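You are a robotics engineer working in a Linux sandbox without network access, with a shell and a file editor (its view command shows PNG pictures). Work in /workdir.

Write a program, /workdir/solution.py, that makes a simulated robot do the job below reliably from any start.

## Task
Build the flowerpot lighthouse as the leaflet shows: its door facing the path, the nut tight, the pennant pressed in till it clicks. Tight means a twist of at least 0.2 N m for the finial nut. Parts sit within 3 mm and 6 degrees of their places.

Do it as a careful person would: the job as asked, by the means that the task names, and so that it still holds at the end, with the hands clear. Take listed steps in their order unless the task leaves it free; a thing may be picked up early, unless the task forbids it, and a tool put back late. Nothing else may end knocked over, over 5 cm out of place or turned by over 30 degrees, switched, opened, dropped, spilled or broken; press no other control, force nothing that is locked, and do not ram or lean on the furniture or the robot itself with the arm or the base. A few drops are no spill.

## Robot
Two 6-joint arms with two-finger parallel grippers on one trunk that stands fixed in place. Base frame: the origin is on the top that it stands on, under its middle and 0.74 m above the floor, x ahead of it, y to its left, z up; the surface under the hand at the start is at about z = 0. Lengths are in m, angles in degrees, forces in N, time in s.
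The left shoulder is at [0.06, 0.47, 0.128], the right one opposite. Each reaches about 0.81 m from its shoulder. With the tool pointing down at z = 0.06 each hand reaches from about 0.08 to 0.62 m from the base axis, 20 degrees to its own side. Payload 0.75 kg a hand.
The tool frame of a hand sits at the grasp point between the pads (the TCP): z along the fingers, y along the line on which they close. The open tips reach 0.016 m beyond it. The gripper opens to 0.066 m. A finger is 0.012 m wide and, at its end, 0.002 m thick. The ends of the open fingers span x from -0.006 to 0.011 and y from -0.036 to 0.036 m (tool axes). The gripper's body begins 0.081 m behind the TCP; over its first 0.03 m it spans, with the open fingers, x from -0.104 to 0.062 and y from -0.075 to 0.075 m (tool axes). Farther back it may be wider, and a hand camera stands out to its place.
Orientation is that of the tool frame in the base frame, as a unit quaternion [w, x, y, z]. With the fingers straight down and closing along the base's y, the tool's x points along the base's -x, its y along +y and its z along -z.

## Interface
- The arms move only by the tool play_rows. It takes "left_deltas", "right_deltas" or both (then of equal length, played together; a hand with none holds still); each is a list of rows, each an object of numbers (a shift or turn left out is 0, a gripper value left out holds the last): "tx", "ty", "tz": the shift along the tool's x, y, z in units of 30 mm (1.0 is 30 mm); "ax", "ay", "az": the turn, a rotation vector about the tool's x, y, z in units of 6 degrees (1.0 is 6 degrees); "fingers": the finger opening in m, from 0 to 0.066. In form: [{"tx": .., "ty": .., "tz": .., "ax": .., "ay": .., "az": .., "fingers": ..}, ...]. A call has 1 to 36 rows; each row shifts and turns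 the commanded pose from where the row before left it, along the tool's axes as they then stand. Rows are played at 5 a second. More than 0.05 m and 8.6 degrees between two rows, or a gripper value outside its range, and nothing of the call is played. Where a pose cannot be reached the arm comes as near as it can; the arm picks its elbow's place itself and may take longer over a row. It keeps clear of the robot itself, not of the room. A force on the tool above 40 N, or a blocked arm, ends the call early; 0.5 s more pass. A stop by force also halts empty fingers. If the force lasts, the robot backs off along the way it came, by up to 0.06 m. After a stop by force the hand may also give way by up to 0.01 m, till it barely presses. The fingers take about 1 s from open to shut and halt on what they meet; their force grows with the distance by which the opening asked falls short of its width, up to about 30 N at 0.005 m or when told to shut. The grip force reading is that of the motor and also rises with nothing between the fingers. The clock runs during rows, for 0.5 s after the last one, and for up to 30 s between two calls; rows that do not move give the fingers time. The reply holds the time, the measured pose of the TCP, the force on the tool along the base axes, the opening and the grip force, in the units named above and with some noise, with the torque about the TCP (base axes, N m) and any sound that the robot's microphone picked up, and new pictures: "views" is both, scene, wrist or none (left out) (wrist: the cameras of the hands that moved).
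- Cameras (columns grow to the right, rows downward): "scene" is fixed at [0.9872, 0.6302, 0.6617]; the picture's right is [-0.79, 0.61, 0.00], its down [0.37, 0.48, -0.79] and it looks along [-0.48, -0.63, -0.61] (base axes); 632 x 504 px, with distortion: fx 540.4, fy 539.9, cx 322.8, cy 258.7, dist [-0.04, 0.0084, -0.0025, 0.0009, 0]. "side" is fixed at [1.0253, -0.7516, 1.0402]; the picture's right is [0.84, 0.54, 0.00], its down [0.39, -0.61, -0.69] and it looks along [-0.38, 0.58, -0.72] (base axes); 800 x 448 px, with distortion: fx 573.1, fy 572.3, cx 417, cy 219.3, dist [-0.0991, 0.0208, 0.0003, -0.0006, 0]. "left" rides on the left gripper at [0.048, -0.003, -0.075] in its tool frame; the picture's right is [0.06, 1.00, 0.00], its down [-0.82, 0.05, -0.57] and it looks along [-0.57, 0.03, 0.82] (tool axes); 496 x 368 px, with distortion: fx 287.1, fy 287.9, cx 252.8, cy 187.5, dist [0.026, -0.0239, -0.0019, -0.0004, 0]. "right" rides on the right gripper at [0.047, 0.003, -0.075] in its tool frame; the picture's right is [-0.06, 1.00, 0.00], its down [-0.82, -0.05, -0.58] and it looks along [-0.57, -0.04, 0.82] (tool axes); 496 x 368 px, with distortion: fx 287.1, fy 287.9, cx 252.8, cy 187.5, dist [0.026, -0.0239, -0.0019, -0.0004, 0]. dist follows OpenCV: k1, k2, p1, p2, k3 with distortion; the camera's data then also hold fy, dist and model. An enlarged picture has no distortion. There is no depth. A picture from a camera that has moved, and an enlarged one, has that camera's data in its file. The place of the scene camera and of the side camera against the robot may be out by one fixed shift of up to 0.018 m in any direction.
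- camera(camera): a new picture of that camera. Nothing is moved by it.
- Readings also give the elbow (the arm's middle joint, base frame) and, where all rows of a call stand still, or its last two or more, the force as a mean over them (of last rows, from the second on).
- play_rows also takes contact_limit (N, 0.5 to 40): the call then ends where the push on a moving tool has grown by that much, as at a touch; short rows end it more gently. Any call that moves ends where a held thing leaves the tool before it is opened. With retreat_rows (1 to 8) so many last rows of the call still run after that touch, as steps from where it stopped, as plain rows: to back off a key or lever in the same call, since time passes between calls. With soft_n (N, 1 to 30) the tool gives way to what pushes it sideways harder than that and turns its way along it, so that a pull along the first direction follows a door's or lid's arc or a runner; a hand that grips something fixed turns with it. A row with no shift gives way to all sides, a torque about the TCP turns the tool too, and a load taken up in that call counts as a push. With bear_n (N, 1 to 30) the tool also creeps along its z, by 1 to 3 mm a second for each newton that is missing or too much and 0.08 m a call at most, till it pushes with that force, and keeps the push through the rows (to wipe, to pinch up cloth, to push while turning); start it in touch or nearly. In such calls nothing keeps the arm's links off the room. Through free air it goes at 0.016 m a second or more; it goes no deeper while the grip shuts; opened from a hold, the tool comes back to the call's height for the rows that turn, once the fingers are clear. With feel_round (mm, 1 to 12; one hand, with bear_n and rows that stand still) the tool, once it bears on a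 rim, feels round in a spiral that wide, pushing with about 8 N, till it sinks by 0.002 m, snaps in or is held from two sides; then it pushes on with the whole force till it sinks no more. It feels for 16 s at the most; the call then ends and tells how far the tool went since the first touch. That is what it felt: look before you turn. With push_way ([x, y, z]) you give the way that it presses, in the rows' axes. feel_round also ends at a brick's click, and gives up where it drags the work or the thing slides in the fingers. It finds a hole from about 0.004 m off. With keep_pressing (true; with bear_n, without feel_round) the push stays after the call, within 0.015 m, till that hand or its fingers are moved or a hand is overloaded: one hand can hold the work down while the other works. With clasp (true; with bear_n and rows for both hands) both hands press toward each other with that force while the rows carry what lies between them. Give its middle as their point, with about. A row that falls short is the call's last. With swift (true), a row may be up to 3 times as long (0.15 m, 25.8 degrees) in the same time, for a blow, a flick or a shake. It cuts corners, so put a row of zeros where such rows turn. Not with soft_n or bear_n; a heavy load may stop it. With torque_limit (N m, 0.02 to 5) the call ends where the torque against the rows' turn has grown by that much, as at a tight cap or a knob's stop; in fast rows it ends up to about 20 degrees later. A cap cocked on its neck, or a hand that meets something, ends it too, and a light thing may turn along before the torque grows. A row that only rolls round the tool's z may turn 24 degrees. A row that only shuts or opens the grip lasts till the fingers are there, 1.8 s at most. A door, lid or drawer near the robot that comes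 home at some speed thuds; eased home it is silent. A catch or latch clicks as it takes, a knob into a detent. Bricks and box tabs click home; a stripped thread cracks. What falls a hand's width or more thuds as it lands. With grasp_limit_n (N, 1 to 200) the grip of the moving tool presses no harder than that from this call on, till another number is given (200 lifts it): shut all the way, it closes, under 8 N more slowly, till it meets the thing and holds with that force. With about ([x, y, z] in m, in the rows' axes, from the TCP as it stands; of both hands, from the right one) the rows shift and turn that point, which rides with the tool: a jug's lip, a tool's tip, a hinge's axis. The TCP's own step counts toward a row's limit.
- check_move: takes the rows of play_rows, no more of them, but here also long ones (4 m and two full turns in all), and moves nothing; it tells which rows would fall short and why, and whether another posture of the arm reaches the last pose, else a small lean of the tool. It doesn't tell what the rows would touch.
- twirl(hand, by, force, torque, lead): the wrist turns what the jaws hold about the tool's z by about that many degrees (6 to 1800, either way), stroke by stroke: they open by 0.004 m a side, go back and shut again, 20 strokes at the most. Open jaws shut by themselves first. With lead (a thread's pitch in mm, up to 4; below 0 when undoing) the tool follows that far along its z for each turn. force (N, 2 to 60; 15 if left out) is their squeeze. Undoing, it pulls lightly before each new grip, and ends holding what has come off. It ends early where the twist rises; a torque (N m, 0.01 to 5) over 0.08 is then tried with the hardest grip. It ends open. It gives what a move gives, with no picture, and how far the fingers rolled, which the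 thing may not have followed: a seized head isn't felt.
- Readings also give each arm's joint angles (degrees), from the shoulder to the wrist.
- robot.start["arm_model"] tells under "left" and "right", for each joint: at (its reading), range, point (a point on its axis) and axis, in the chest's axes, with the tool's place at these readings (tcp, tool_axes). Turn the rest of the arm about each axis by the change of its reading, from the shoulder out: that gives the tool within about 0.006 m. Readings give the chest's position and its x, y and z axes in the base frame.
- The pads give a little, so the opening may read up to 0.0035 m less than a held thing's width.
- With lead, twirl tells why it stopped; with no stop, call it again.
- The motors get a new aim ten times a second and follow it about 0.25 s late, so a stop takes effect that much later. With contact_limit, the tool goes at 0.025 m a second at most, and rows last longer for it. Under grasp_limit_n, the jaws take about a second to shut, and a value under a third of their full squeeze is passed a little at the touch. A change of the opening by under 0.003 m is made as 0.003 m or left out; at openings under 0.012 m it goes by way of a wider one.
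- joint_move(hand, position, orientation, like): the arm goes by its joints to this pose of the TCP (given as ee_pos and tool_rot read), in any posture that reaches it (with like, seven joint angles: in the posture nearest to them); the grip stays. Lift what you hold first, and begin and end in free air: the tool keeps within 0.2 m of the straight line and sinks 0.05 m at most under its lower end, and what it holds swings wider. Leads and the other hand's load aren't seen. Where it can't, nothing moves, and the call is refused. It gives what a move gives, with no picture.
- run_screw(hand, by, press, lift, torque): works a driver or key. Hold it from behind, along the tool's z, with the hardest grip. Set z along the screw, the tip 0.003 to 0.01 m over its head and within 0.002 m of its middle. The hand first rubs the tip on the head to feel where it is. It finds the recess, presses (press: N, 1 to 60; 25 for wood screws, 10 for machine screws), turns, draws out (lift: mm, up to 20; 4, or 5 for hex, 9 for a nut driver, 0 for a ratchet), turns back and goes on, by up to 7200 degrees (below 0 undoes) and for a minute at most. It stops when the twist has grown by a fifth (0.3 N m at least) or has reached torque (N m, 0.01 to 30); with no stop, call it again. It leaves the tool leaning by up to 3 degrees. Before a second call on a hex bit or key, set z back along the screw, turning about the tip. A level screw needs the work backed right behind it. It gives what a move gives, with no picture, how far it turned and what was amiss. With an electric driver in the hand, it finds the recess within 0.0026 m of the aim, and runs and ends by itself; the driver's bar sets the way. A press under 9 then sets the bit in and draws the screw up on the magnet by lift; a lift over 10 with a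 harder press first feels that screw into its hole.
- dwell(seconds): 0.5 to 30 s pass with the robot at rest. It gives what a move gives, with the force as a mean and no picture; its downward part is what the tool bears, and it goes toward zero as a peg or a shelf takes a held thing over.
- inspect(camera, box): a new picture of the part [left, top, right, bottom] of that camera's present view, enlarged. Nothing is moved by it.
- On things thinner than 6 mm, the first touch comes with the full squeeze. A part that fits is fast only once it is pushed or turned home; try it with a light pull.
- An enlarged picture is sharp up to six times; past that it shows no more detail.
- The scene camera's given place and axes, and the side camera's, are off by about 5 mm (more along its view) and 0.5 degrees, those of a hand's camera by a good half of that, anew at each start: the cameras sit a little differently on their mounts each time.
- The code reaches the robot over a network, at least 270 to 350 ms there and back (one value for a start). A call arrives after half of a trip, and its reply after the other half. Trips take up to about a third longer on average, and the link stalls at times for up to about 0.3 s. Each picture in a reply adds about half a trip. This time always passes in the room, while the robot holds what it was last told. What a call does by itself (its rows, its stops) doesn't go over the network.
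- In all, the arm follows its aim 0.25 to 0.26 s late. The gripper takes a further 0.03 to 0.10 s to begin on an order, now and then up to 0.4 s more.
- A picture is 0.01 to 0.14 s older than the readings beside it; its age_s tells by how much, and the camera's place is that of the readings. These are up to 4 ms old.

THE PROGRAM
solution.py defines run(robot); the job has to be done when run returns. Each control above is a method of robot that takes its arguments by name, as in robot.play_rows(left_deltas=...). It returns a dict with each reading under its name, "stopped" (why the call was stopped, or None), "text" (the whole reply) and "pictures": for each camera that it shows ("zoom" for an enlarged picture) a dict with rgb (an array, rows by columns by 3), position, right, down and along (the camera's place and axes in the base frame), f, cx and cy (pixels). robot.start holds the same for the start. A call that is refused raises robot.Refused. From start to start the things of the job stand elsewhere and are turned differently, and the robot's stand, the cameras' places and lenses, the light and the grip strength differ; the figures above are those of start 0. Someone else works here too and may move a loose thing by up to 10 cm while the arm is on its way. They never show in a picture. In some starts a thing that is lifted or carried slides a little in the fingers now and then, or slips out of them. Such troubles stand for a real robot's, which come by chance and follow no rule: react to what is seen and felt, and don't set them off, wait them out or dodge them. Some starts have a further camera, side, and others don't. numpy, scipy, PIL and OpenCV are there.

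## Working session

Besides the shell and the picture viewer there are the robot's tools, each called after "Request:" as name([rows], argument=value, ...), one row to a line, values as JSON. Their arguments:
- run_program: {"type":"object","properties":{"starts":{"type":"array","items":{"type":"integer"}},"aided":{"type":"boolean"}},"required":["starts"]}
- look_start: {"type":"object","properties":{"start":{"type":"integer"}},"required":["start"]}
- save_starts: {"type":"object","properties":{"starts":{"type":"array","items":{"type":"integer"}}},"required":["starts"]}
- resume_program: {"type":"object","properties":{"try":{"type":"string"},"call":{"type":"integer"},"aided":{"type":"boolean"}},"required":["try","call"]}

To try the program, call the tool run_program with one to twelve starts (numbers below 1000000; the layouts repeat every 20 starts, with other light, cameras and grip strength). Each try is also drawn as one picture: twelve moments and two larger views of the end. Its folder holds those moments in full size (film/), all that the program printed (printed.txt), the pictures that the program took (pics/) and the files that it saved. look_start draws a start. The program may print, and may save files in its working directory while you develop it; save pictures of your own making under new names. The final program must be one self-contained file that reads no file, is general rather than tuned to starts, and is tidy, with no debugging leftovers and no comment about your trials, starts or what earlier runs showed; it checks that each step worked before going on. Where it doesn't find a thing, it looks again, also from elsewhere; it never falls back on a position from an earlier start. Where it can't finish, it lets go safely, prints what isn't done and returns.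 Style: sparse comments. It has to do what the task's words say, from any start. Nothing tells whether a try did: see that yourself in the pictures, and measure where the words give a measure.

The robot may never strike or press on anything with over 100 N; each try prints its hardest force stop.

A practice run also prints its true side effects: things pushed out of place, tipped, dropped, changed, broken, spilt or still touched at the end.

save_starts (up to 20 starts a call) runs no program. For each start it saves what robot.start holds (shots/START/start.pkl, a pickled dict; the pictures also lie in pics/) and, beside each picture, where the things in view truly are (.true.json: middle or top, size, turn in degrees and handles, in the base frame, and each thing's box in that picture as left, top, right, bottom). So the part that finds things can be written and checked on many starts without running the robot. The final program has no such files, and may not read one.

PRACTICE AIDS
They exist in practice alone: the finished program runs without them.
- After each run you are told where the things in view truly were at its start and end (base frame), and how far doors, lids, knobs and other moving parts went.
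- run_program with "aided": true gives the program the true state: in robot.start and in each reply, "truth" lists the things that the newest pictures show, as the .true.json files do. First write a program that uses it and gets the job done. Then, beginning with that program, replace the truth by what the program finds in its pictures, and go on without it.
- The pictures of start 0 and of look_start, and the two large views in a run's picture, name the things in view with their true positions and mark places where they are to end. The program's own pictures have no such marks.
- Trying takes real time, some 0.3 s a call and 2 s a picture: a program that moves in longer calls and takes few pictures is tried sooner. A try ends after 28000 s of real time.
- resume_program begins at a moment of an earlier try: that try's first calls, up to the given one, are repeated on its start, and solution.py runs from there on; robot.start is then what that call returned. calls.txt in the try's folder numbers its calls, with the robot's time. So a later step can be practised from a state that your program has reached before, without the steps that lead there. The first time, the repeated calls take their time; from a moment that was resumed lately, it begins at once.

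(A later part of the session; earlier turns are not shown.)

```bash
cd /workdir; cat src/d_arm.py src/e_room.py
```

```text
# ---------------------------------------------------------------- the arms

LIMITS = np.array([[-170, -100, 24, -168, -100, -168], [170, 67, 170, 168, 121, 168]]) * DEG
LINK_MASS = (0, 0.8, 0.79, 0.32, 0.41, 0.75)
LINK_MIDDLE = np.array([(0, 0, 0), (20, 0, 200), (0, 0, 105), (0, 0, 50), (0, 0, 47), (-20, 0, -90)]) * MM
UPPER_ARM, WIDE = np.array([0.05955, 0, 0.3]), 0.066


class Chain:
    """An arm's joints, with the small errors that calibration finds."""

    def __init__(self, sign, errors=np.zeros(12)):
        self.sign, self.offsets = sign, errors[:6]
        self.root = nudged(pose(p=(0.06, -sign * 0.47, 0.128)), errors[6:12])

    def links(self, q):
        q, s = q + self.offsets, self.sign
        steps = (pose(rz(s * q[0])), pose(ry(q[1])), pose(ry(q[2]), UPPER_ARM), pose(rz(s * q[3]), 0.2 * UP),
                 pose(ry(q[4]), 0.1 * UP), pose(rz(s * q[5]), 0.2 * UP))
        return list(itertools.accumulate(steps, np.matmul, initial=self.root))[1:]

    def tool(self, q):
        return self.links(q)[-1]

    def jacobian(self, q):
        links = self.links(q)
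        axes = np.array([M[:3, k] * (self.sign if k == 2 else 1) for M, k in zip(links, (2, 1, 1, 2, 1, 2))])
        return np.c_[np.cross(axes, links[-1][:3, 3] - np.array(links)[:, :3, 3]), axes].T

    def weight(self, q):
        """The torque of the arm's own weight on each joint."""
        links, axes = self.links(q), self.jacobian(q)[3:].T
        middles = np.array([carry(M, c) for M, c in zip(links, LINK_MIDDLE)])
        return np.array([np.cross(LINK_MASS[j:] @ (middles[j:] - links[j][:3, 3]), -9.81 * UP) @ axes[j]
                         for j in range(6)])

    def solve(self, M):
        """The joint angles for one tool pose or many, with the forearm rolled least; NaN where out of reach."""
        M = inv(self.root) @ M
        x, y, z = np.moveaxis(M[..., :3, 3] - 0.2 * M[..., :3, 2], -1, 0)
        upper, crook, span = 0.30585, 0.19595, np.clip(np.sqrt(x * x + y * y + z * z), 0.05, 0.6058)
        waist = np.arctan2(y, x)
        elbow = np.arccos((span ** 2 - upper ** 2 - 0.09) / (0.6 * upper)) + crook
        shoulder = (np.arctan2(np.hypot(x, y), z) - crook
                    - np.arccos((span ** 2 + upper ** 2 - 0.09) / (2 * span * upper)))
        W = ry(-shoulder - elbow) @ rz(-waist) @ M[..., :3, :3]
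        roll, twist = np.arctan2(W[..., 1, 2], W[..., 0, 2]), np.arctan2(W[..., 2, 1], -W[..., 2, 0])
        bend, s = np.arccos(W[..., 2, 2].clip(-1, 1)), self.sign
        q = wrap(np.stack([np.stack([s * waist, shoulder, elbow, s * (roll + k * np.pi), bend * (1 - 2 * k),
                                     s * (twist + k * np.pi)], -1) for k in (0, 1)]) - self.offsets)
        cost = np.where(((q > LIMITS[0]) & (q < LIMITS[1])).all(-1), np.abs(q[..., 3]) - 0.5 * np.sign(q[..., 4]), 9)
        return np.where(cost.min(0)[..., None] < 9, np.where((cost[0] < cost[1])[..., None], *q), np.nan)

    def refine(self, M, q, rounds=3):
        """Joint angles near q for a tool pose; at a straight wrist the place is kept rather than the turn."""
        w = 1 / spread(1, 1)
        for _ in range(rounds):
            J = self.jacobian(q) * w[:, None]
            q = q + np.linalg.solve(J.T @ J + 20 * np.eye(6), J.T @ (gap(self.tool(q), M) * w))
        return q


def leaning(point, heading, lean):
    """A tool pose with the fingers closing level, leaning from straight down toward a heading."""
    return pose(rz(heading) @ ry(np.pi - lean), point)


def eased(length):
    """Shares of a move from row to row, for a move that is so many full rows long."""
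    n = int(length + min(length, 2)) + 1
    speed = np.minimum(np.minimum(np.arange(n) + 1, n - np.arange(n)), 3)
    return np.cumsum(speed) / speed.sum()


SAG = np.array([0, 0.13, 0.11, 0.6, 0.35, 0]) * DEG
SLACK = np.array([0.25, 0.55, 0.45, 0.15, 0.1, 0.25]) * DEG
STIFFNESS = np.array([43, 265, 227, 10.4, 37, 10.4])
ERROR_SPREAD = np.r_[[2 * DEG] * 6, spread(8, 0.5), spread(4, 0.6)]


class Arm:
    """One arm with its soft joints, its camera and what it holds."""

    def __init__(self, robot, name):
        self.robot, self.name, self.sign = robot, name, 1 if name == "right" else -1
        self.nominal, self.chain = Chain(self.sign), Chain(self.sign)
        self.errors, self.bias, self.push, self.sightings = np.zeros(18), np.zeros(6), np.zeros(3), []
        self.hand, self.held = Frame(np.eye(4), PALM, "hand"), None
        self.fingers = {side: Frame(np.eye(4), shape, "finger", self.hand) for side, shape in FINGERS.items()}
        self.links = {k: Frame(np.eye(4), shape, "arm") for k, shape in LINKS.items()}
        self.body = [self.hand, *self.fingers.values(), *self.links.values()]
        self.shoulder = self.nominal.root[:3, 3]
        self.note(robot.start)
        self.aim = self.q + self.droop(self.q)
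        self.camera = Frame(camera_pose(robot.start["pictures"][name]), parent=self.hand)
        self.mount, self.mount_seen = self.camera.local, None

    def note(self, reply):
        q = np.delete(reply[self.name + "_joint angles"], 2) * DEG
        J = self.nominal.jacobian(q)[:3]
        miss = reply[self.name + "_ee_pos"] - self.nominal.tool(q)[:3, 3]
        self.q = q + J.T @ np.linalg.solve(J @ J.T + 0.02 * np.eye(3), miss)
        self.opening, self.force, self.moment = (np.array(reply[f"{self.name}_{reading}"])[()]
                                                 for reading in ("opening", "ft_force", "moment"))
        self.arrange(self.q, self.opening)

    def arrange(self, q, opening):
        links = self.chain.links(q)
        self.hand.local = links[-1]
        for k, link in self.links.items():
            link.local = links[k]
        for side, finger in self.fingers.items():
            finger.local = pose(p=(0, side * opening / 2, 0))

    def bearing(self, point):
        return np.arctan2(point[1] - self.shoulder[1], point[0] - self.shoulder[0])

    def reach(self, M):
        return norm((M[:3, 3] - self.shoulder)[:2])

    def solve(self, M):
        q = self.chain.solve(M)
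        return None if np.isnan(q[0]) else q

    # ------------------------------------------------------------ moving

    def droop(self, q):
        return self.bias - SAG * self.nominal.weight(q) + self.push @ self.nominal.jacobian(q)[:3] / STIFFNESS

    def play(self, aims, fingers=None, **limits):
        for k in range(0, len(aims), 36):
            rows = []
            for aim in aims[k:k + 36]:
                step = inv(self.nominal.tool(self.aim)) @ self.nominal.tool(aim)
                step = np.r_[step[:3, 3] / 0.03, rotvec(step[:3, :3]) / (6 * DEG)]
                rows.append(dict(zip(("tx", "ty", "tz", "ax", "ay", "az"), step.tolist())))
                self.aim = aim
            if fingers is not None:
                rows[0]["fingers"] = float(np.clip(fingers, 0, WIDE))
            reply = self.robot.play_rows(**{self.name + "_deltas": rows}, **limits)
            self.note(reply)
            if reply["stopped"]:
                self.aim = self.q
                self.play([self.q + self.droop(self.q)])
                raise Trouble(f"the {self.name} arm stopped: {reply['stopped']}")

    def anchor(self, q):
        """Sets the commanded pose outright, so that it is known."""
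        self.aim = q + self.droop(q)
        M = self.nominal.tool(self.aim)
        self.note(self.robot.joint_move(hand=self.name, position=M[:3, 3].tolist(),
                                        orientation=np.roll(Rotation.from_matrix(M[:3, :3]).as_quat(), 1).tolist(),
                                        like=np.insert(q / DEG, 2, 0).tolist()))

    def follow(self, path, fingers=None, learn=0.6, **limits):
        """Plays joint angles, leading each joint by its sag and friction; in free air it learns what that lacks."""
        way, aims = np.zeros(6), []
        for before, q in zip([self.q, *path], path):
            way = np.clip(way + (q - before) / (0.05 * DEG), -1, 1)
            aims.append(q + self.droop(q) + SLACK * way)
        self.play(aims + [aims[-1]] * 2 + [aims[-1] - 0.7 * SLACK * way], fingers, **limits)
        miss = self.chain.refine(self.chain.tool(path[-1]), self.q, 1) - self.q
        JOINTS(self, aims[-1], way, path[-1], learn)  # DEV
        self.bias = np.clip(self.bias + learn * np.abs(way) * miss, -1.5 * DEG, 1.5 * DEG)

    def straight(self, goal, pace):
        start, q, path = self.hand.pose, self.q, []
        d = gap(start, goal)
        for t in eased(max(norm(d[:3]) / pace, norm(d[3:]) / (5 * DEG))):
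            path.append(q := self.chain.refine(nudged(start, d * t), q))
        return path

    def slide(self, goal, pace=12 * MM, **how):
        self.follow(self.straight(goal, pace), **how)

    def sweep(self, a, b, pace=30 * MM):
        tools = [self.chain.tool(a + (b - a) * t) for t in np.linspace(0, 1, 7)]
        steps = np.array([gap(A, B) for A, B in zip(tools, tools[1:])]) * 6
        rows = max(norm(steps[:, :3], axis=1).max() / pace, norm(steps[:, 3:], axis=1).max() / (6 * DEG),
                   np.abs(b - a).max() / (8 * DEG))
        return [a + (b - a) * t for t in eased(rows)]

    def settle(self, goal, across=0.7 * MM, height=1.5 * MM, turn=1.2 * DEG, point=None, tries=7):
        """Corrects the tool till a point on it is that near its goal; the wrist, which rubs least, does the fine work."""
        point = np.zeros(3) if point is None else carry(inv(self.hand.pose), point)
        limit = np.r_[across, across, height, [turn] * 3]
        for _ in range(tries):
            at = self.hand.pose
            miss = np.r_[carry(goal, point) - carry(at, point), gap(at, goal)[3:]] / limit
            if max(norm(miss[:2]), abs(miss[2]), norm(miss[3:])) < 1:
                return True
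            J = self.chain.jacobian(self.q)
            J[:3] += np.cross(J[3:].T, at[:3, :3] @ point).T
            J /= limit[:, None]
            for joints in ([3, 4], [0, 3, 4, 5], [0, 2, 3, 4, 5], [0, 1, 2, 3, 4, 5]):
                step, part = np.zeros(6), J[:, joints]
                step[joints] = np.linalg.solve(part.T @ part + 30 * np.eye(len(joints)), part.T @ miss)
                if norm(miss - J @ step) < 0.65:
                    break
            self.follow([self.q + step * t for t in eased(norm(miss * limit) / 0.02)])
        return False

    def bear(self, force):
        """Changes the force with which the tool presses on what it rests on, without moving on."""
        steps, aim = eased(norm(force - self.push) / 2), self.aim
        change = (force - self.push) @ self.nominal.jacobian(self.q)[:3] / STIFFNESS
        self.push = force
        self.play([aim + change * t for t in steps] + [aim + change] * 2)

    def grip(self, opening, force=None):
        self.play([self.aim] * (1 if opening else 3), opening, **({"grasp_limit_n": force} if force else {}))

    # ------------------------------------------------------------ seeing

    def view(self, others=()):
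        picture = self.robot.camera(camera=self.name)["pictures"][self.name]
        return View(picture, self.camera, [*self.fingers.values(), *others])

    def calibrate(self):
        """Fits the errors of the joints, the stand and the camera's mount to where the camera was found to be."""
        for _ in range(4):
            chain, mount = Chain(self.sign, self.errors), nudged(self.mount, self.errors[12:])
            terms = []
            if self.mount_seen:
                terms.append((np.eye(6, 18, 12), gap(mount, self.mount_seen[0]), self.mount_seen[1]))
            for q, seen, doubt in self.sightings:
                tool = chain.tool(q)
                eye = tool @ mount
                J = np.hstack([chain.jacobian(q), np.eye(6), block_diag(tool[:3, :3], tool[:3, :3])])
                J[:3, :6] += np.cross(J[3:, :6].T, eye[:3, 3] - tool[:3, 3]).T
                J[:3, 9:12] = np.cross(np.eye(3), eye[:3, 3] - self.shoulder).T
                terms.append((J, gap(eye, seen), doubt + covariance(spread(0.4, 0.1))))
            H, pull = np.diag(ERROR_SPREAD ** -2), -self.errors * ERROR_SPREAD ** -2
            for J, miss, doubt in terms:
                W = inv(doubt)
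                W /= 1 + miss @ W @ miss / 30
                H, pull = H + J.T @ W @ J, pull + J.T @ W @ miss
            self.errors = self.errors + np.linalg.solve(H, pull)
        self.chain, self.camera.local = Chain(self.sign, self.errors), nudged(self.mount, self.errors[12:])
        self.arrange(self.q, self.opening)

    def sighted(self, doubt):
        """Holds for now to where the pictures put the hand, and learns from that if its doubt is given."""
        hand, eye = self.hand.pose, self.camera.pose
        if doubt is not None:
            T = np.eye(6)
            T[:3, 3:] = np.cross(np.eye(3), eye[:3, 3] - hand[:3, 3]).T
            self.sightings.append((self.q, eye, T @ doubt @ T.T))
            self.calibrate()
        self.chain.root = hand @ inv(self.chain.tool(self.q)) @ self.chain.root
        self.arrange(self.q, self.opening)

    def find_fingers(self):
        """Fits the camera's mount to the fingers in its picture, open and nearly shut."""
        if len(self.sightings) > 2:
            return
        fingers, axes = list(self.fingers.values()), block_diag(*[self.hand.pose[:3, :3]] * 2)
        self.camera.local, doubt = self.mount_seen or (self.mount, covariance(ERROR_SPREAD[12:]))
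        doubt = axes @ doubt @ axes.T
        for opening in (WIDE, 0.024):
            self.grip(opening)
            view, start = self.view(), self.camera.local
            score = locate(self.camera, fingers, [view], np.sqrt(np.diag(doubt)) + spread(0.5, 0.1), rounds=3)
            doubt = fit(fingers, [view], {self.camera: doubt}, (), (3, 2), {self.camera: start})[self.camera]
            LOG(None, "fingers", self, [view], fingers, score, gap(self.mount, self.camera.local))  # DEV
        self.mount_seen = self.camera.local, axes.T @ doubt @ axes
        self.calibrate()


# ---------------------------------------------------------------- the room

LEVER = np.array([0.6, 0.6, 0.45, 0.2, 0.25, 0.1])
WARY = {"hand": 15 * MM, "finger": 15 * MM, "arm": 20 * MM, "leaflet": 10 * MM}


def patch(link, points, margin):
    middle = (points.min(0) + points.max(0)) / 2
    return link, points, margin, middle, (norm(points - middle, axis=1) + margin).max()


@functools.cache
def arm_patches(opening):
    """Groups of points on the arm: their link, how far each is to stay from things, and a ball round them."""
    patches = [patch(k, shape.skin(20 * MM)[0], 10 * MM) for k, shape in LINKS.items()]
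    points = np.vstack([PALM.skin(9 * MM)[0], *(solid.corners for solid in PALM.solids)])
    patches += [patch(5, points[pick], 3 * MM) for pick in (points[:, 2] < -0.15, (points[:, 2] >= -0.15)
                & (points[:, 0] < -0.03), (points[:, 2] >= -0.15) & (points[:, 0] >= -0.03))]
    for side, shape in FINGERS.items():
        points = np.vstack([shape.skin(4 * MM)[0], shape.solids[0].corners])
        patches.append(patch(5, points + (0, side * opening / 2, 0), np.maximum(-points[:, 2] * 0.035, 0)))
    return patches


class Obstacles:
    """The table and some things as they stand now."""

    def __init__(self, things):
        self.shapes, self.back = [t.shape for t in things], inv(np.array([t.pose for t in things]))
        self.boxes, self.wary = np.array([s.box for s in self.shapes]), [WARY.get(t.name, 0) for t in things]

    def clearance(self, arm, q, opening, load=None, plenty=12 * MM, too_little=-1):
        """How far the arm and its load stay from everything; exact only between too little and plenty."""
        links, patches = arm.chain.links(q), arm_patches(round(opening, 3))
        if load is not None:
            patches = [*patches, patch(5, carry(load.local, load.shape.skin(6 * MM)[0]), 0)]
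        middles, radii = np.array([carry(links[p[0]], p[3]) for p in patches]), np.array([p[4] for p in patches])
        least = plenty
        for i in np.flatnonzero(middles[:, 2] - radii < plenty):
            link, points, margin = patches[i][:3]
            least = min(least, (points @ links[link][2, :3] + links[link][2, 3] - margin).min())
        local = middles @ self.back[:, :3, :3].transpose(0, 2, 1) + self.back[:, None, :3, 3]
        bound = norm(local - local.clip(self.boxes[:, :1], self.boxes[:, 1:]), axis=2) - radii - np.c_[self.wary]
        for k, i in zip(*np.unravel_index(np.argsort(bound, None), bound.shape)):
            if bound[k, i] > least or least < too_little:
                break
            link, points, margin = patches[i][:3]
            points, margin = carry(self.back[k] @ links[link], points), np.broadcast_to(margin, len(points))
            near = norm(points - points.clip(*self.boxes[k]), axis=1) < max(least, 0) + margin + self.wary[k] + MM
            if near.any():
                least = min(least, (self.shapes[k].distance(points[near]) - margin[near]).min() - self.wary[k])
        return least


class Room:
    """The fixed cameras, the things on the table and both arms."""

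    def __init__(self, robot):
        self.robot, self.things, self.lost = robot, [], []
        self.arms = [Arm(robot, name) for name in ("left", "right")]
        self.lenses = {name: robot.start["pictures"][name] for name in ("scene", "side")
                       if name in robot.start["pictures"]}
        self.cameras = {name: Frame(camera_pose(lens)) for name, lens in self.lenses.items()}

    def named(self, *names):
        return [thing for thing in self.things if thing.name in names]

    @property
    def base(self):
        return self.named("base")[0]

    @property
    def landmarks(self):
        return [t for t in self.things if t.name not in ("leaflet", "clutter", "tube")]

    def bodies(self, but=None):
        return [frame for arm in self.arms if arm is not but for frame in arm.body]

    # ------------------------------------------------------------ seeing

    def pixels(self, name, points):
        """Where points lie in a fixed camera's own picture, and how far away they are."""
        lens, p = self.lenses[name], carry(inv(self.cameras[name].pose), points)
        u = p[..., :2] / p[..., 2:]
        bulge = 1 + lens["dist"][0] * np.sum(u * u, -1, keepdims=True)
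        return u * bulge * lens["f"] + (lens["cx"], lens["cy"]), p[..., 2]

    def enlarge(self, name, centre, share):
        size = np.array(self.lenses[name]["rgb"].shape[1::-1])
        half = size * share / 2
        centre = np.clip(centre, half, size - half)
        box = np.r_[centre - half, centre + half].round().astype(int).tolist()
        return self.robot.inspect(camera=name, box=box)["pictures"]["zoom"]

    def zoom(self, name, point, radius):
        lens, (centre, distance) = self.lenses[name], self.pixels(name, point)
        share = np.clip(2 * radius / distance * lens["f"] / len(lens["rgb"]), 1 / 6, 1)
        return View(self.enlarge(name, centre, share), self.cameras[name], self.bodies())

    def panorama(self, name):
        """The whole work area, stitched from enlarged pictures."""
        whole = View(self.robot.camera(camera=name)["pictures"][name], self.cameras[name])
        area = grid((0.22, 0.74), (-0.52, 0.53), 0.02)
        u, distance = self.pixels(name, np.vstack([area, area + UP * 0.06]))
        u = u[((u > 0) & (u < whole.size)).all(1)]
        scale = np.clip(np.median(distance) / whole.f[0] / (0.6 * MM), 2, 5)
        low, span = u.min(0), np.ptp(u, axis=0)
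        count = np.ceil(span * scale / whole.size / 0.95).astype(int)
        f, c = whole.f[0] * scale, (whole.c - low + 15) * scale

        def pasted(rgb, own_f, own_c):
            shape = ((span + 30) * scale).astype(int).tolist()
            return cv2.warpAffine(rgb, np.c_[np.diag(f / own_f), c - f / own_f * own_c], shape)

        rgb = pasted(whole.rgb, whole.f, whole.c)
        for k in np.ndindex(*count):
            centre = low + (np.array(k) + 0.5) / count * span
            if (np.abs(u - centre) < span / count / 2).all(1).sum() > 8:
                tile = View(self.enlarge(name, centre, 1 / scale), None)
                new = pasted(np.dstack([tile.rgb, np.full(tile.size[::-1], 255, np.uint8)]), tile.f, tile.c)
                inside = new[..., 3] == 255
                gain = np.median((rgb[inside][::9, 1] + 1.0) / (new[inside][::9, 1] + 1.0))
                rgb[inside] = np.minimum(new[inside][:, :3] * gain, 255)
        return View({"rgb": rgb, "f": f, "cx": c[0], "cy": c[1]}, self.cameras[name], self.bodies())

    def watch(self, point, radius=0.05):
        return [self.zoom(name, point, radius) for name in self.cameras]

    def observe(self, arm, point, loose, radius=0.05, wrist=True):
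        """Fits the hand and some things (thing: spread) to fresh pictures of a point; tells how well these match."""
        views = self.watch(point, radius) + ([arm.view()] if wrist else [])
        fingers, start = list(arm.fingers.values()), arm.hand.local
        still = [t for t in self.landmarks if t not in loose and t is not arm.held]
        means = {frame: frame.local for frame in (arm.hand, *loose)}
        for thing, sigma in loose.items():
            own = views[-1:] if thing is arm.held and wrist else views[:len(self.cameras)]
            locate(thing, [t for t in self.things if thing in t.lineage()], own, sigma, self.things)
        locate(arm.hand, [*loose, *still, *fingers], views, spread(2, 0.7), self.things, 1, 0.65)
        doubt = fit([*loose, *still, *fingers], views, {arm.hand: spread(2, 0.7)} | loose, self.things, (4, 3, 2),
                    means)
        scores = {thing: match(thing, views, self.things)[0] for thing in loose}
        LOG(self, "observe", arm, views, loose, scores, gap(start, arm.hand.local))  # DEV
        arm.sighted(doubt[arm.hand] if wrist else None)
        return scores

    # ------------------------------------------------------------ keeping clear

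    def obstacles(self, arm, skip=(), other_arm=True):
        others = self.things + self.bodies(arm) * other_arm
        return Obstacles([thing for thing in others if thing not in skip and thing is not arm.held])

    def route(self, arm, goal, opening, margin):
        """Postures that lead to the goal along clear straight lines in the joints."""
        obstacles = self.obstacles(arm)
        ends = [(arm.chain.tool(q), obstacles.clearance(arm, q, opening, arm.held, margin + 2 * MM))
                for q in (arm.q, goal)]

        def clear(q):
            M = arm.chain.tool(q)
            need = min(margin, *(c - 2 * MM + 0.15 * norm(gap(M, E)[:3]) for E, c in ends))
            return obstacles.clearance(arm, q, opening, arm.held, need + MM, need) > need

        def open_way(i, j):
            if (i, j) not in known:
                steps = arm.sweep(nodes[i], nodes[j], 18 * MM)
                known[i, j] = all(clear(steps[k]) for k in RNG.permutation(len(steps)))
            return known[i, j]

        nodes, known = [arm.q, goal], {}
        for batch in range(6):
            for _ in range(12 * bool(batch)):
                M = arm.chain.tool(arm.q + (goal - arm.q) * RNG.choice([0, 1, RNG.random()]))
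                back = unit((arm.shoulder - M[:3, 3]) * [1, 1, 0])
                M = shifted(M, UP * RNG.uniform(0.03, max(0.33 - M[2, 3], 0.08)) + back * RNG.uniform(0, 0.04 * batch)
                            + RNG.normal(size=3) * 0.01 * batch)
                if (q := arm.solve(M)) is not None and clear(q):
                    nodes.append(q)
            ways = [(0, *via, 1) for n in range(3) for via in itertools.permutations(range(2, len(nodes)), n)]
            ways.sort(key=lambda w: sum(0.15 + norm((nodes[i] - nodes[j]) * LEVER) for i, j in zip(w, w[1:])))
            for way in ways:
                legs = list(zip(way, way[1:]))
                if all(known.get(leg, True) for leg in legs) and all(open_way(*leg) for leg in legs):
                    return [nodes[i] for i in way]
        raise Trouble(f"no clear way for the {arm.name} arm")

    def travel(self, arm, goal, opening=None, margin=0.025):
        arm.chain = Chain(arm.sign, arm.errors)
        way = self.route(arm, goal, max(arm.opening, opening or 0), margin)
        arm.follow([q for a, b in zip(way, way[1:]) for q in arm.sweep(a, b) + [b]], opening)

    def park(self, arm):
        goal = arm.solve(leaning(arm.shoulder * [1, 1, 0] + [0.27, 0, 0.25], 0, 10 * DEG))
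        if np.abs(goal - arm.q).max() > 5 * DEG:
            self.travel(arm, goal)
```

```bash
cd /workdir; cat src/f_survey.py src/g_plan.py
```

```text
# ---------------------------------------------------------------- finding everything

TABLE, BEHIND = ((0.2, 0.78), (-0.6, 0.55)), ((0.1, 0.4), (-0.3, 0.3))
PARTS = ("large", "medium", "small", "saucer", "roof", "hut", "tree", "bead", "nut", "pennant", "spacer", "spacer",
         "tube")
SURE = 0.56


def around(point, radius):
    return tuple((max(x - radius, low), min(x + radius, high)) for x, (low, high) in zip(point, TABLE))


class Survey(Room):
    """Finds the things, and by them the true places of the cameras and the errors of the arms."""

    def survey(self):
        views = [self.panorama(name).frozen() for name in self.cameras]
        bases = [self.best("base", [view], TABLE)[1] for view in views]
        for view, base in zip(views, bases):
            view.camera.pose = shifted(view.camera.pose, np.mean([b.middle for b in bases], 0) - base.middle)
        for name in ("base", "board", "board", "leaflet", "rack", *PARTS):
            score, thing = self.best(name, views, BEHIND if name == "leaflet" else TABLE)
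            self.things.append(thing)
            if name in PARTS and score < SURE:
                self.lost.append(self.things.pop())
            if name in ("board", "rack", PARTS[-1]):
                self.adjust(views)
        self.things += self.clutter(views)
        SURVEYED(self, views)  # DEV
        for arm in self.arms:
            self.park(arm)
        looks = {arm: self.learn(arm) for arm in self.arms}
        near = [view for arm in self.arms for _, view in looks[arm]]
        for thing in self.named(*PARTS):
            if quality(thing, near, self.things) < SURE:
                self.things.remove(thing)
                again = self.best(thing.name, views + near, around(thing.middle, 0.02))
                if again[0] > quality(thing, views + near, self.things):
                    thing.pose = again[1].pose
                self.things.append(thing)
        self.adjust(views + near)
        for arm in self.arms:
            doubts = [fit(self.landmarks, [view], {view.camera: spread(8, 3)}, self.things, (3, 2))[view.camera]
                      for _, view in looks[arm]]
            arm.sightings = [(q, view.camera.pose, doubt) for (q, view), doubt in zip(looks[arm], doubts)]
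            arm.calibrate()
        SURVEYED(self, views + near)  # DEV

    def best(self, name, views, area):
        found = search(name, views, area, self.things)
        say("   search", name, np.round([f[0] for f in found], 2).tolist())  # DEV
        return found[0] if found else (0, Frame(np.eye(4), SHAPES[name], name))

    def adjust(self, views):
        """Fits the cameras and all things to each other."""
        means = {self.cameras[name]: camera_pose(lens) for name, lens in self.lenses.items()}
        things = [t for t in self.things if t.name not in ("leaflet", "clutter")]
        for reaches in ((8, 6, 4, 3), (4, 3, 2)):
            free = {thing: spread(15, 5) * (FLAT / [1, 1, 2, 1, 1, 1] if lay_flat(thing, things) else 1)
                    for thing in things}
            fit(things, views, free | {view.camera: spread(10, 0.5 if view.camera in means else 2) for view in views},
                self.things, reaches, means)

    def clutter(self, views):
        """Heaps on the table that are no part of the job."""
        spots = grid((0.2, 0.64), (-0.45, 0.7), 0.01, 0.015)
        seen = np.array([view.unhidden(spots - UP * 0.014, self.things) & view.unhidden(spots, self.things)
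                         for view in views])
        bare = np.array([sum(view.read(4, LAYER[paint], *view.project(spots).T) for paint in ("table", "white")) > 0.85
                         for view in views])
        heap = (seen.any(0) & ~(seen & bare).any(0)).astype(np.uint8).reshape(len(np.unique(spots[:, 0])), -1)
        count, labels = cv2.connectedComponents(cv2.morphologyEx(heap, cv2.MORPH_OPEN, np.ones((5, 5))))
        heaps = [spots[labels.ravel() == k] * [1, 1, 0] for k in range(1, count)]
        return [Frame(np.eye(4), Shape(Block(np.vstack([p, p + UP * 0.035]) / MM, "cloth")), "clutter") for p in heaps]

    def postures(self, arm):
        """Postures in free air from which the arm's camera sees much."""
        postures = []
        for _ in range(60):
            bearing = arm.sign * RNG.uniform(10, 45) * DEG
            point = arm.shoulder * [1, 1, 0] + rz(bearing) @ [RNG.uniform(0.3, 0.48), 0, RNG.uniform(0.17, 0.3)]
            q = arm.solve(leaning(point, bearing + RNG.uniform(-0.6, 0.6), RNG.uniform(0, 30) * DEG))
            if q is not None and self.obstacles(arm).clearance(arm, q, WIDE, None, 0.06) > 0.05:
                seen = carry(inv(arm.chain.tool(q) @ arm.mount), np.array([t.middle for t in self.landmarks]))
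                postures.append((np.sum(norm(seen[:, :2] / [0.75, 0.55], axis=1) < seen[:, 2]), q))
        return [q for _, q in sorted(postures, key=lambda p: -p[0])[:20]]

    def learn(self, arm):
        """Finds the errors of an arm from what its camera sees in a few postures; gives those postures and views."""
        postures, looks = self.postures(arm), []
        while postures and len(looks) < 4:
            q = postures.pop(int(np.argmax([min([norm(q - k) for k, _ in looks], default=0) for q in postures])))
            self.travel(arm, q, WIDE, 0.04)
            if view := self.recognise(arm, spread(10, 3) / (1 + len(looks) / 2)):
                arm.find_fingers()
                looks.append((arm.sightings[-1][0], view))
        if len(looks) < 4:
            raise Trouble(f"the {arm.name} camera does not recognise the table")
        self.park(arm)
        return looks

    def recognise(self, arm, sigma):
        view = arm.view()
        score = locate(arm.hand, self.landmarks, [view], sigma, self.things, 4, 0.6)
        LOG(self, "learn", arm, [view], self.landmarks, score, gap(arm.chain.tool(arm.q), arm.hand.local))  # DEV
        if score > 0.45:
            doubt = fit(self.landmarks, [view], {arm.hand: spread(8, 3)}, self.things, (3, 2))[arm.hand]
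            view.frozen()
            arm.sighted(doubt)
            return view


# ---------------------------------------------------------------- choosing grasps

GRIPS = {  # height of the pads on the part and its width there, in mm
    "large": [(54, 56)], "medium": [(46, 49)], "small": [(38, 42)], "spacer": [(26, 19), (19, 19)],
    "saucer": [(10, 58)], "bead": [(15, 23), (11, 23)], "tube": [(22, 38.4)], "roof": [(10, 50)],
    "tree": [(25, 26)], "nut": [(10, 26)], "pennant": [(17, 13)], "hut": [(18, 49)],
    "base": [(190, 7.8), (130, 7.8)],
}
TURNS = np.arange(36) * 10 * DEG
STANDOFF, TIGHT, BASE_LIFT = 0.05, 0.8 * MM, 0.016
Step = collections.namedtuple("Step", "name seat depth mouth")
Carry = collections.namedtuple("Carry", "cost arm grasp start end turn end_turn")
# seat on the base, travel from first engaging to the seat, height of the engaging mouth on the part; in mm
STEPS = [Step(name, *(np.array(x) * MM for x in sizes)) for name, *sizes in (
    ("tree", (-69.5, -18.5, 12.5), 10, 0), ("hut", (71, -12, 22.5), 9, 0), ("large", (0, 0, 22.8), 150, 57),
    ("spacer", (0, 0, 84.8), 145, 0), ("medium", (0, 0, 73.8), 107, 49), ("spacer", (0, 0, 127.8), 102, 0),
    ("small", (0, 0, 124.8), 64, 41), ("saucer", (0, 0, 170.8), 59, 0), ("bead", (0, 0, 175.3), 55, 0),
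    ("tube", (0, 0, 175.3), 55, 0), ("roof", (0, 0, 204.3), 26, 0), ("nut", (0, 0, 221.5), 8.5, 0),
    ("pennant", (0, 0, 236.5), 11, 0))]


class Grasp:
    """A way to hold a part: a hand pose in the part's frame, still free to turn about the part's axis."""

    def __init__(self, name, height, width, lean, flip, depth):
        self.name, self.width, self.lean, self.flip = name, width * MM, lean * DEG, flip
        self.hand = (leaning(UP * height * MM, 0, lean * DEG) @ pose(rz(np.pi * flip))
                     @ pose(p=(-3.4 * MM, 0, -depth * MM)))
        self.cost = 0.6 * flip + 0.15 * (depth - 10) + 0.3 * ((height, width) != GRIPS[name][0])

    def at(self, M, turn):
        return M @ pose(rz(turn)) @ self.hand

    def span(self, turn):
        return 32 * MM if self.name == "hut" and abs(np.sin(turn)) > 0.5 else self.width

    def opening(self, turn):
        return min(self.span(turn) + 16 * MM, WIDE)


@functools.cache
def grasps(name):
    return [Grasp(name, *grip, lean, flip, depth) for grip in GRIPS[name] for flip in (0, 1)
            for lean in (0, 15, 30, 40, 47, 52, 56, 60, 66, 75, 90) for depth in (10, 14)]


def strain(q):
    """How awkward postures are."""
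    _, _, elbow, roll, bend, twist = np.moveaxis(q, -1, 0) / DEG
    over = [(50 - elbow) / 10, (22 - abs(bend)) / 10, (bend - 105) / 8, (-bend - 85) / 8, (abs(twist) - 145) / 10]
    return np.nan_to_num(np.sum(np.maximum(over, 0) ** 2, 0) + (roll / 100) ** 2, nan=np.inf)


def backed(M, distance=STANDOFF):
    return M @ pose(p=(0, 0, -distance))


class Visit:
    """The cost of a hand coming to a part that rests at a place, and lifting it, for each turn of a grasp."""

    def __init__(self, arm, grasp, place):
        self.arm, self.grasp, self.place, self.checked = arm, grasp, place, set()
        M = grasp.at(place.at, TURNS)
        self.q = arm.chain.solve(np.array([M, backed(M, 0.02), backed(M)]
                                          + [shifted(M, UP * place.rise * share) for share in (0.25, 0.5, 1)]))
        self.cost = strain(self.q).max(0) + 0.003 * (np.ptp(self.q, axis=0) / DEG / 4).max(1) ** 2
        self.cost[(M[:, 2, 2] > 0.1) | np.isnan(self.cost) | (grasp.name == "hut") & (np.arange(36) % 9 > 0)] = np.inf

    def check(self, k):
        self.checked.add(k)
        least, opening = 10 * MM, self.grasp.opening(TURNS[k])
        for n, spare in enumerate(np.array([0, 1, 4, 1, 1, 4]) * MM):
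            if least > TIGHT:
                least = self.place.obstacles[n > 2].clearance(self.arm, self.q[n, k], opening, None, least + spare,
                                                              TIGHT + spare) - spare
        self.cost[k] += (2 * MM / least) ** 2 if least > TIGHT else np.inf


class Place:
    """A pose of a part among the other things, and how far the part has to rise to leave it."""

    def __init__(self, things, part, at, rise=0.05):
        self.name, self.at, self.rise, self.visits = part.name, at, rise, {}
        others = [thing for thing in things if thing is not part]
        self.obstacles = Obstacles([*others, Frame(at, part.shape)]), Obstacles(others)

    def visit(self, arm, grasp):
        if (arm, grasp) not in self.visits:
            self.visits[arm, grasp] = Visit(arm, grasp, self)
        return self.visits[arm, grasp]


def best_pair(start, end, between, limit):
    """The cheapest turns of a grasp at both ends of a carry; clearances are checked only as they matter."""
    while True:
        total = start.cost[:, None] + end.cost + between
        a, b = np.unravel_index(np.argmin(total), total.shape)
        if not total[a, b] < limit:
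            return None
        if b not in end.checked:
            end.check(b)
        elif a not in start.checked:
            start.check(a)
        else:
            return total[a, b], TURNS[a], TURNS[b]


def turn_costs(end):
    """What it costs that a part arrives turned about its own axis."""
    turn = np.abs(wrap(TURNS[None] - TURNS[:, None]))
    if end.name == "hut":
        return np.where(np.sin(turn) < 0.01, 0, np.inf)
    if end.name == "base" or tilt_of(end.at) > 45 * DEG:
        return np.where(turn < 0.01, 0, np.inf)
    return turn * {"large": 0.5, "pennant": 0.2}.get(end.name, 0)


def plan_carry(arms, starts, end, limit):
    """The cheapest way to carry a part to a place, or None."""
    best, options, between = None, [], turn_costs(end)
    for arm, start in itertools.product(arms, starts):
        if max(arm.reach(start.at), arm.reach(end.at)) < 0.82:
            for grasp in grasps(end.name):
                if (bound := grasp.cost + start.visit(arm, grasp).cost.min()) < limit:
                    options.append((bound + end.visit(arm, grasp).cost.min(), arm, grasp, start))
    for bound, arm, grasp, start in sorted(options, key=lambda o: o[0]):
        if bound < limit and (pair := best_pair(start.visit(arm, grasp), end.visit(arm, grasp), between,
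                                                limit - grasp.cost)):
            best = Carry(pair[0] + grasp.cost, arm, grasp, start, end, *pair[1:])
            limit = best.cost - 0.15
    return best


def places(things, part):
    """Where a part is now; one that lies and has two like ends may be taken either way round."""
    base = next(thing for thing in things if thing.name == "base")
    on_rod = part is not base and norm((part.middle - base.middle)[:2]) < 0.015
    poses = [part.pose] + [flipped(part)] * bool(part.name in TWO_ENDED and tilt_of(part.pose) > 45 * DEG)
    return [Place(things, part, at, max(0.25 - at[2, 3], 0.03) if on_rod else 0.05) for at in poses]


def seat_place(things, part, base, step):
    return Place(things, part, base @ pose(p=step.seat), step.depth + step.mouth + 0.02)


def stations(arms, things, part, goal):
    """Free places to put a part down at, for a new grasp or the other hand; the handiest first."""
    spots, radius = grid((0.3, 0.66), (-0.42, 0.42), 0.015), norm(part.shape.box[1, :2])
    others = [thing for thing in things if thing is not part]
    floors = np.array([floor_under(spots + rz(a) @ (radius + 4 * MM, 0, 0), others) for a in np.arange(8) * np.pi / 4])
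    spots[:, 2] = floors[0]
    room = np.min([t.distance(spots + UP * 0.02) if t.name != "base" else
                   norm((spots[:, None] - carry(t.pose, FITTINGS))[..., :2], axis=2).min(1) - 5 * MM
                   for t in others if t.name != "board"], 0) - radius
    cost = 0.5 * norm(spots - part.middle, axis=1) + (0.03 / room.clip(1e-3, 0.12)) ** 2
    for point in (part.middle, goal.at[:3, 3]):
        reach = np.array([norm((spots - arm.shoulder)[:, :2], axis=1) for arm in arms])
        strains = np.maximum(np.abs(reach - 0.5) - 0.1, 0) ** 2 * 200
        cost += (strains + [[max(arm.reach(pose(p=point)) - 0.6, 0) ** 2 * 200] for arm in arms]).min(0)
    cost[(np.ptp(floors, axis=0) > 0) | (room < 0.012)] = np.inf
    rest = swing(unit(np.array([-0.2, 1, 0])), UP) if part.name == "pennant" else np.eye(3)
    for _ in range(14):
        if np.isfinite(cost.min()):
            spot = spots[np.argmin(cost)]
            cost += 3 * np.exp(-norm(spots - spot, axis=1) ** 2 / 0.03 ** 2)
            for R in rz(np.arange({"hut": 6, "pennant": 12}.get(part.name, 1)) * 30 * DEG) @ rest:
                yield Place(things, part, pose(R, spot + lowest(part.shape, R)))


def plan_part(arms, things, part, goal):
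    """The carries that take a part to its goal: one, or two by way of a station."""
    starts = places(things, part)
    direct = plan_carry(arms, starts, goal, 25)
    best, limit = [direct] if direct else [], (direct.cost if direct else 40) - (8 if part.name == "tree" else 4)
    for station in stations(arms, things, part, goal):
        if limit < 1:
            break
        if (second := plan_carry(arms, [station], goal, limit)) and (
                first := plan_carry(arms, starts, station, limit - second.cost)):
            best, limit = [first, second], first.cost + second.cost - 1
    return best


def base_clearance(things, at, lifted=0):
    """How far the rim of the base's plate stays from the other things."""
    rim = carry(at, PLATE_RIM) + UP * lifted
    return min(t.distance(rim).min() + 0.01 * (t.name == "board") for t in things
               if t.lineage()[-1].name != "base" and not (lifted and t.name == "board"))


def base_way(start, end):
    turn = wrap(yaw_of(end) - yaw_of(start))
    return [pose(rz(yaw_of(start) + turn * t), start[:3, 3] + (end - start)[:3, 3] * t + UP * BASE_LIFT)
            for t in eased(max(abs(turn) / (3 * DEG), norm((end - start)[:3, 3]) / (6 * MM)))]


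def plan_base_carry(arms, things, base, end):
    way, rest = base_way(base.pose, end)[::2], [t for t in things if t.lineage()[-1] is not base]
    if min(base_clearance(things, at, MM) for at in way) > 4 * MM:
        start, end = (Place(rest, base, at, 2 * BASE_LIFT) for at in (base.pose, end))
        for arm in sorted(arms, key=lambda a: a.reach(base.pose)):
            if plan := plan_carry([arm], [start], end, 8):
                postures = arm.chain.solve(np.array([plan.grasp.at(at, plan.turn) for at in way]))
                if (np.abs(np.diff(postures, axis=0)).max(initial=0) < 30 * DEG and strain(postures).max() < 10
                        and min(start.obstacles[1].clearance(arm, q, 0.01) for q in postures) > 2 * MM):
                    return plan


def plan_base(arms, things, base, todo):
    """The carry that brings the base to where the remaining (step, part) are easiest; None if it may stay."""
    here, rest = base.pose, [t for t in things if t.lineage()[-1] is not base]
    riders = [t for t in things if t.parent is base]

    def guess(at):
        cost = 0
        for step, part in todo:
            arm, seat = min(arms, key=lambda a: a.reach(part.pose)), at @ pose(p=step.seat)
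            behind = unit((seat - at)[:2, 3]) @ unit(at[:2, 3] - arm.shoulder[:2] * [1, 1.5])
            cost += 100 * max(arm.reach(at) - 0.58, 0) ** 2 + 4 * max(behind - 0.1, 0) * bool(step.seat[0])
        return cost

    def trial(at, limit):
        cost, stood = 0, [*rest, Frame(at, base.shape, "base"), *(Frame(at @ t.local, t.shape) for t in riders)]
        for step, part in todo:
            if step.name in ("tree", "hut", "large", "saucer") and cost < limit:
                plan = plan_carry(arms, starts[part], seat_place(stood, part, at, step), min(14, limit - cost))
                cost += plan.cost if plan else 14
                stood = [t for t in stood if t is not part] + [Frame(at @ pose(p=step.seat), part.shape)]
        return cost

    starts = {part: places(things, part) for _, part in todo}
    best, least, options = None, guess(here) + trial(here, np.inf) - 2.5, []
    front = max(carry(here, PLATE_RIM)[:, 0].max(), 0.68)
    for shift, turn in itertools.product(grid((-0.12, 0.031), (-0.09, 0.121), 0.015), np.arange(-100, 101, 10) * DEG):
        at = pose(rz(yaw_of(here) + turn), (here[:3, 3] + shift) * [1, 1, 0])
        if (cost := guess(at) + 0.7 * abs(turn) + 5 * norm(shift)) < least and carry(at, PLATE_RIM)[:, 0].max() < front:
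            if (clear := base_clearance(things, at)) > 0.016:
                options.append((cost + (0.016 / min(clear, 0.04)) ** 3, at, np.r_[shift / 0.03, turn / 0.25]))
    order, moves = (np.array([option[k] for option in options]) for k in (0, 2))
    for _ in range(min(40, len(options))):
        k = np.argmin(order)
        cost, at, _ = options[k]
        order += 2 * np.exp(-np.sum((moves - moves[k]) ** 2, 1))
        order[k] = np.inf
        if cost < least and (cost := cost + trial(at, least - cost)) < least:
            if (plan := plan_base_carry(arms, things, base, at)) and cost + plan.cost / 2 < least:
                best, least = plan, cost + plan.cost / 2 - 0.5
    return best
```

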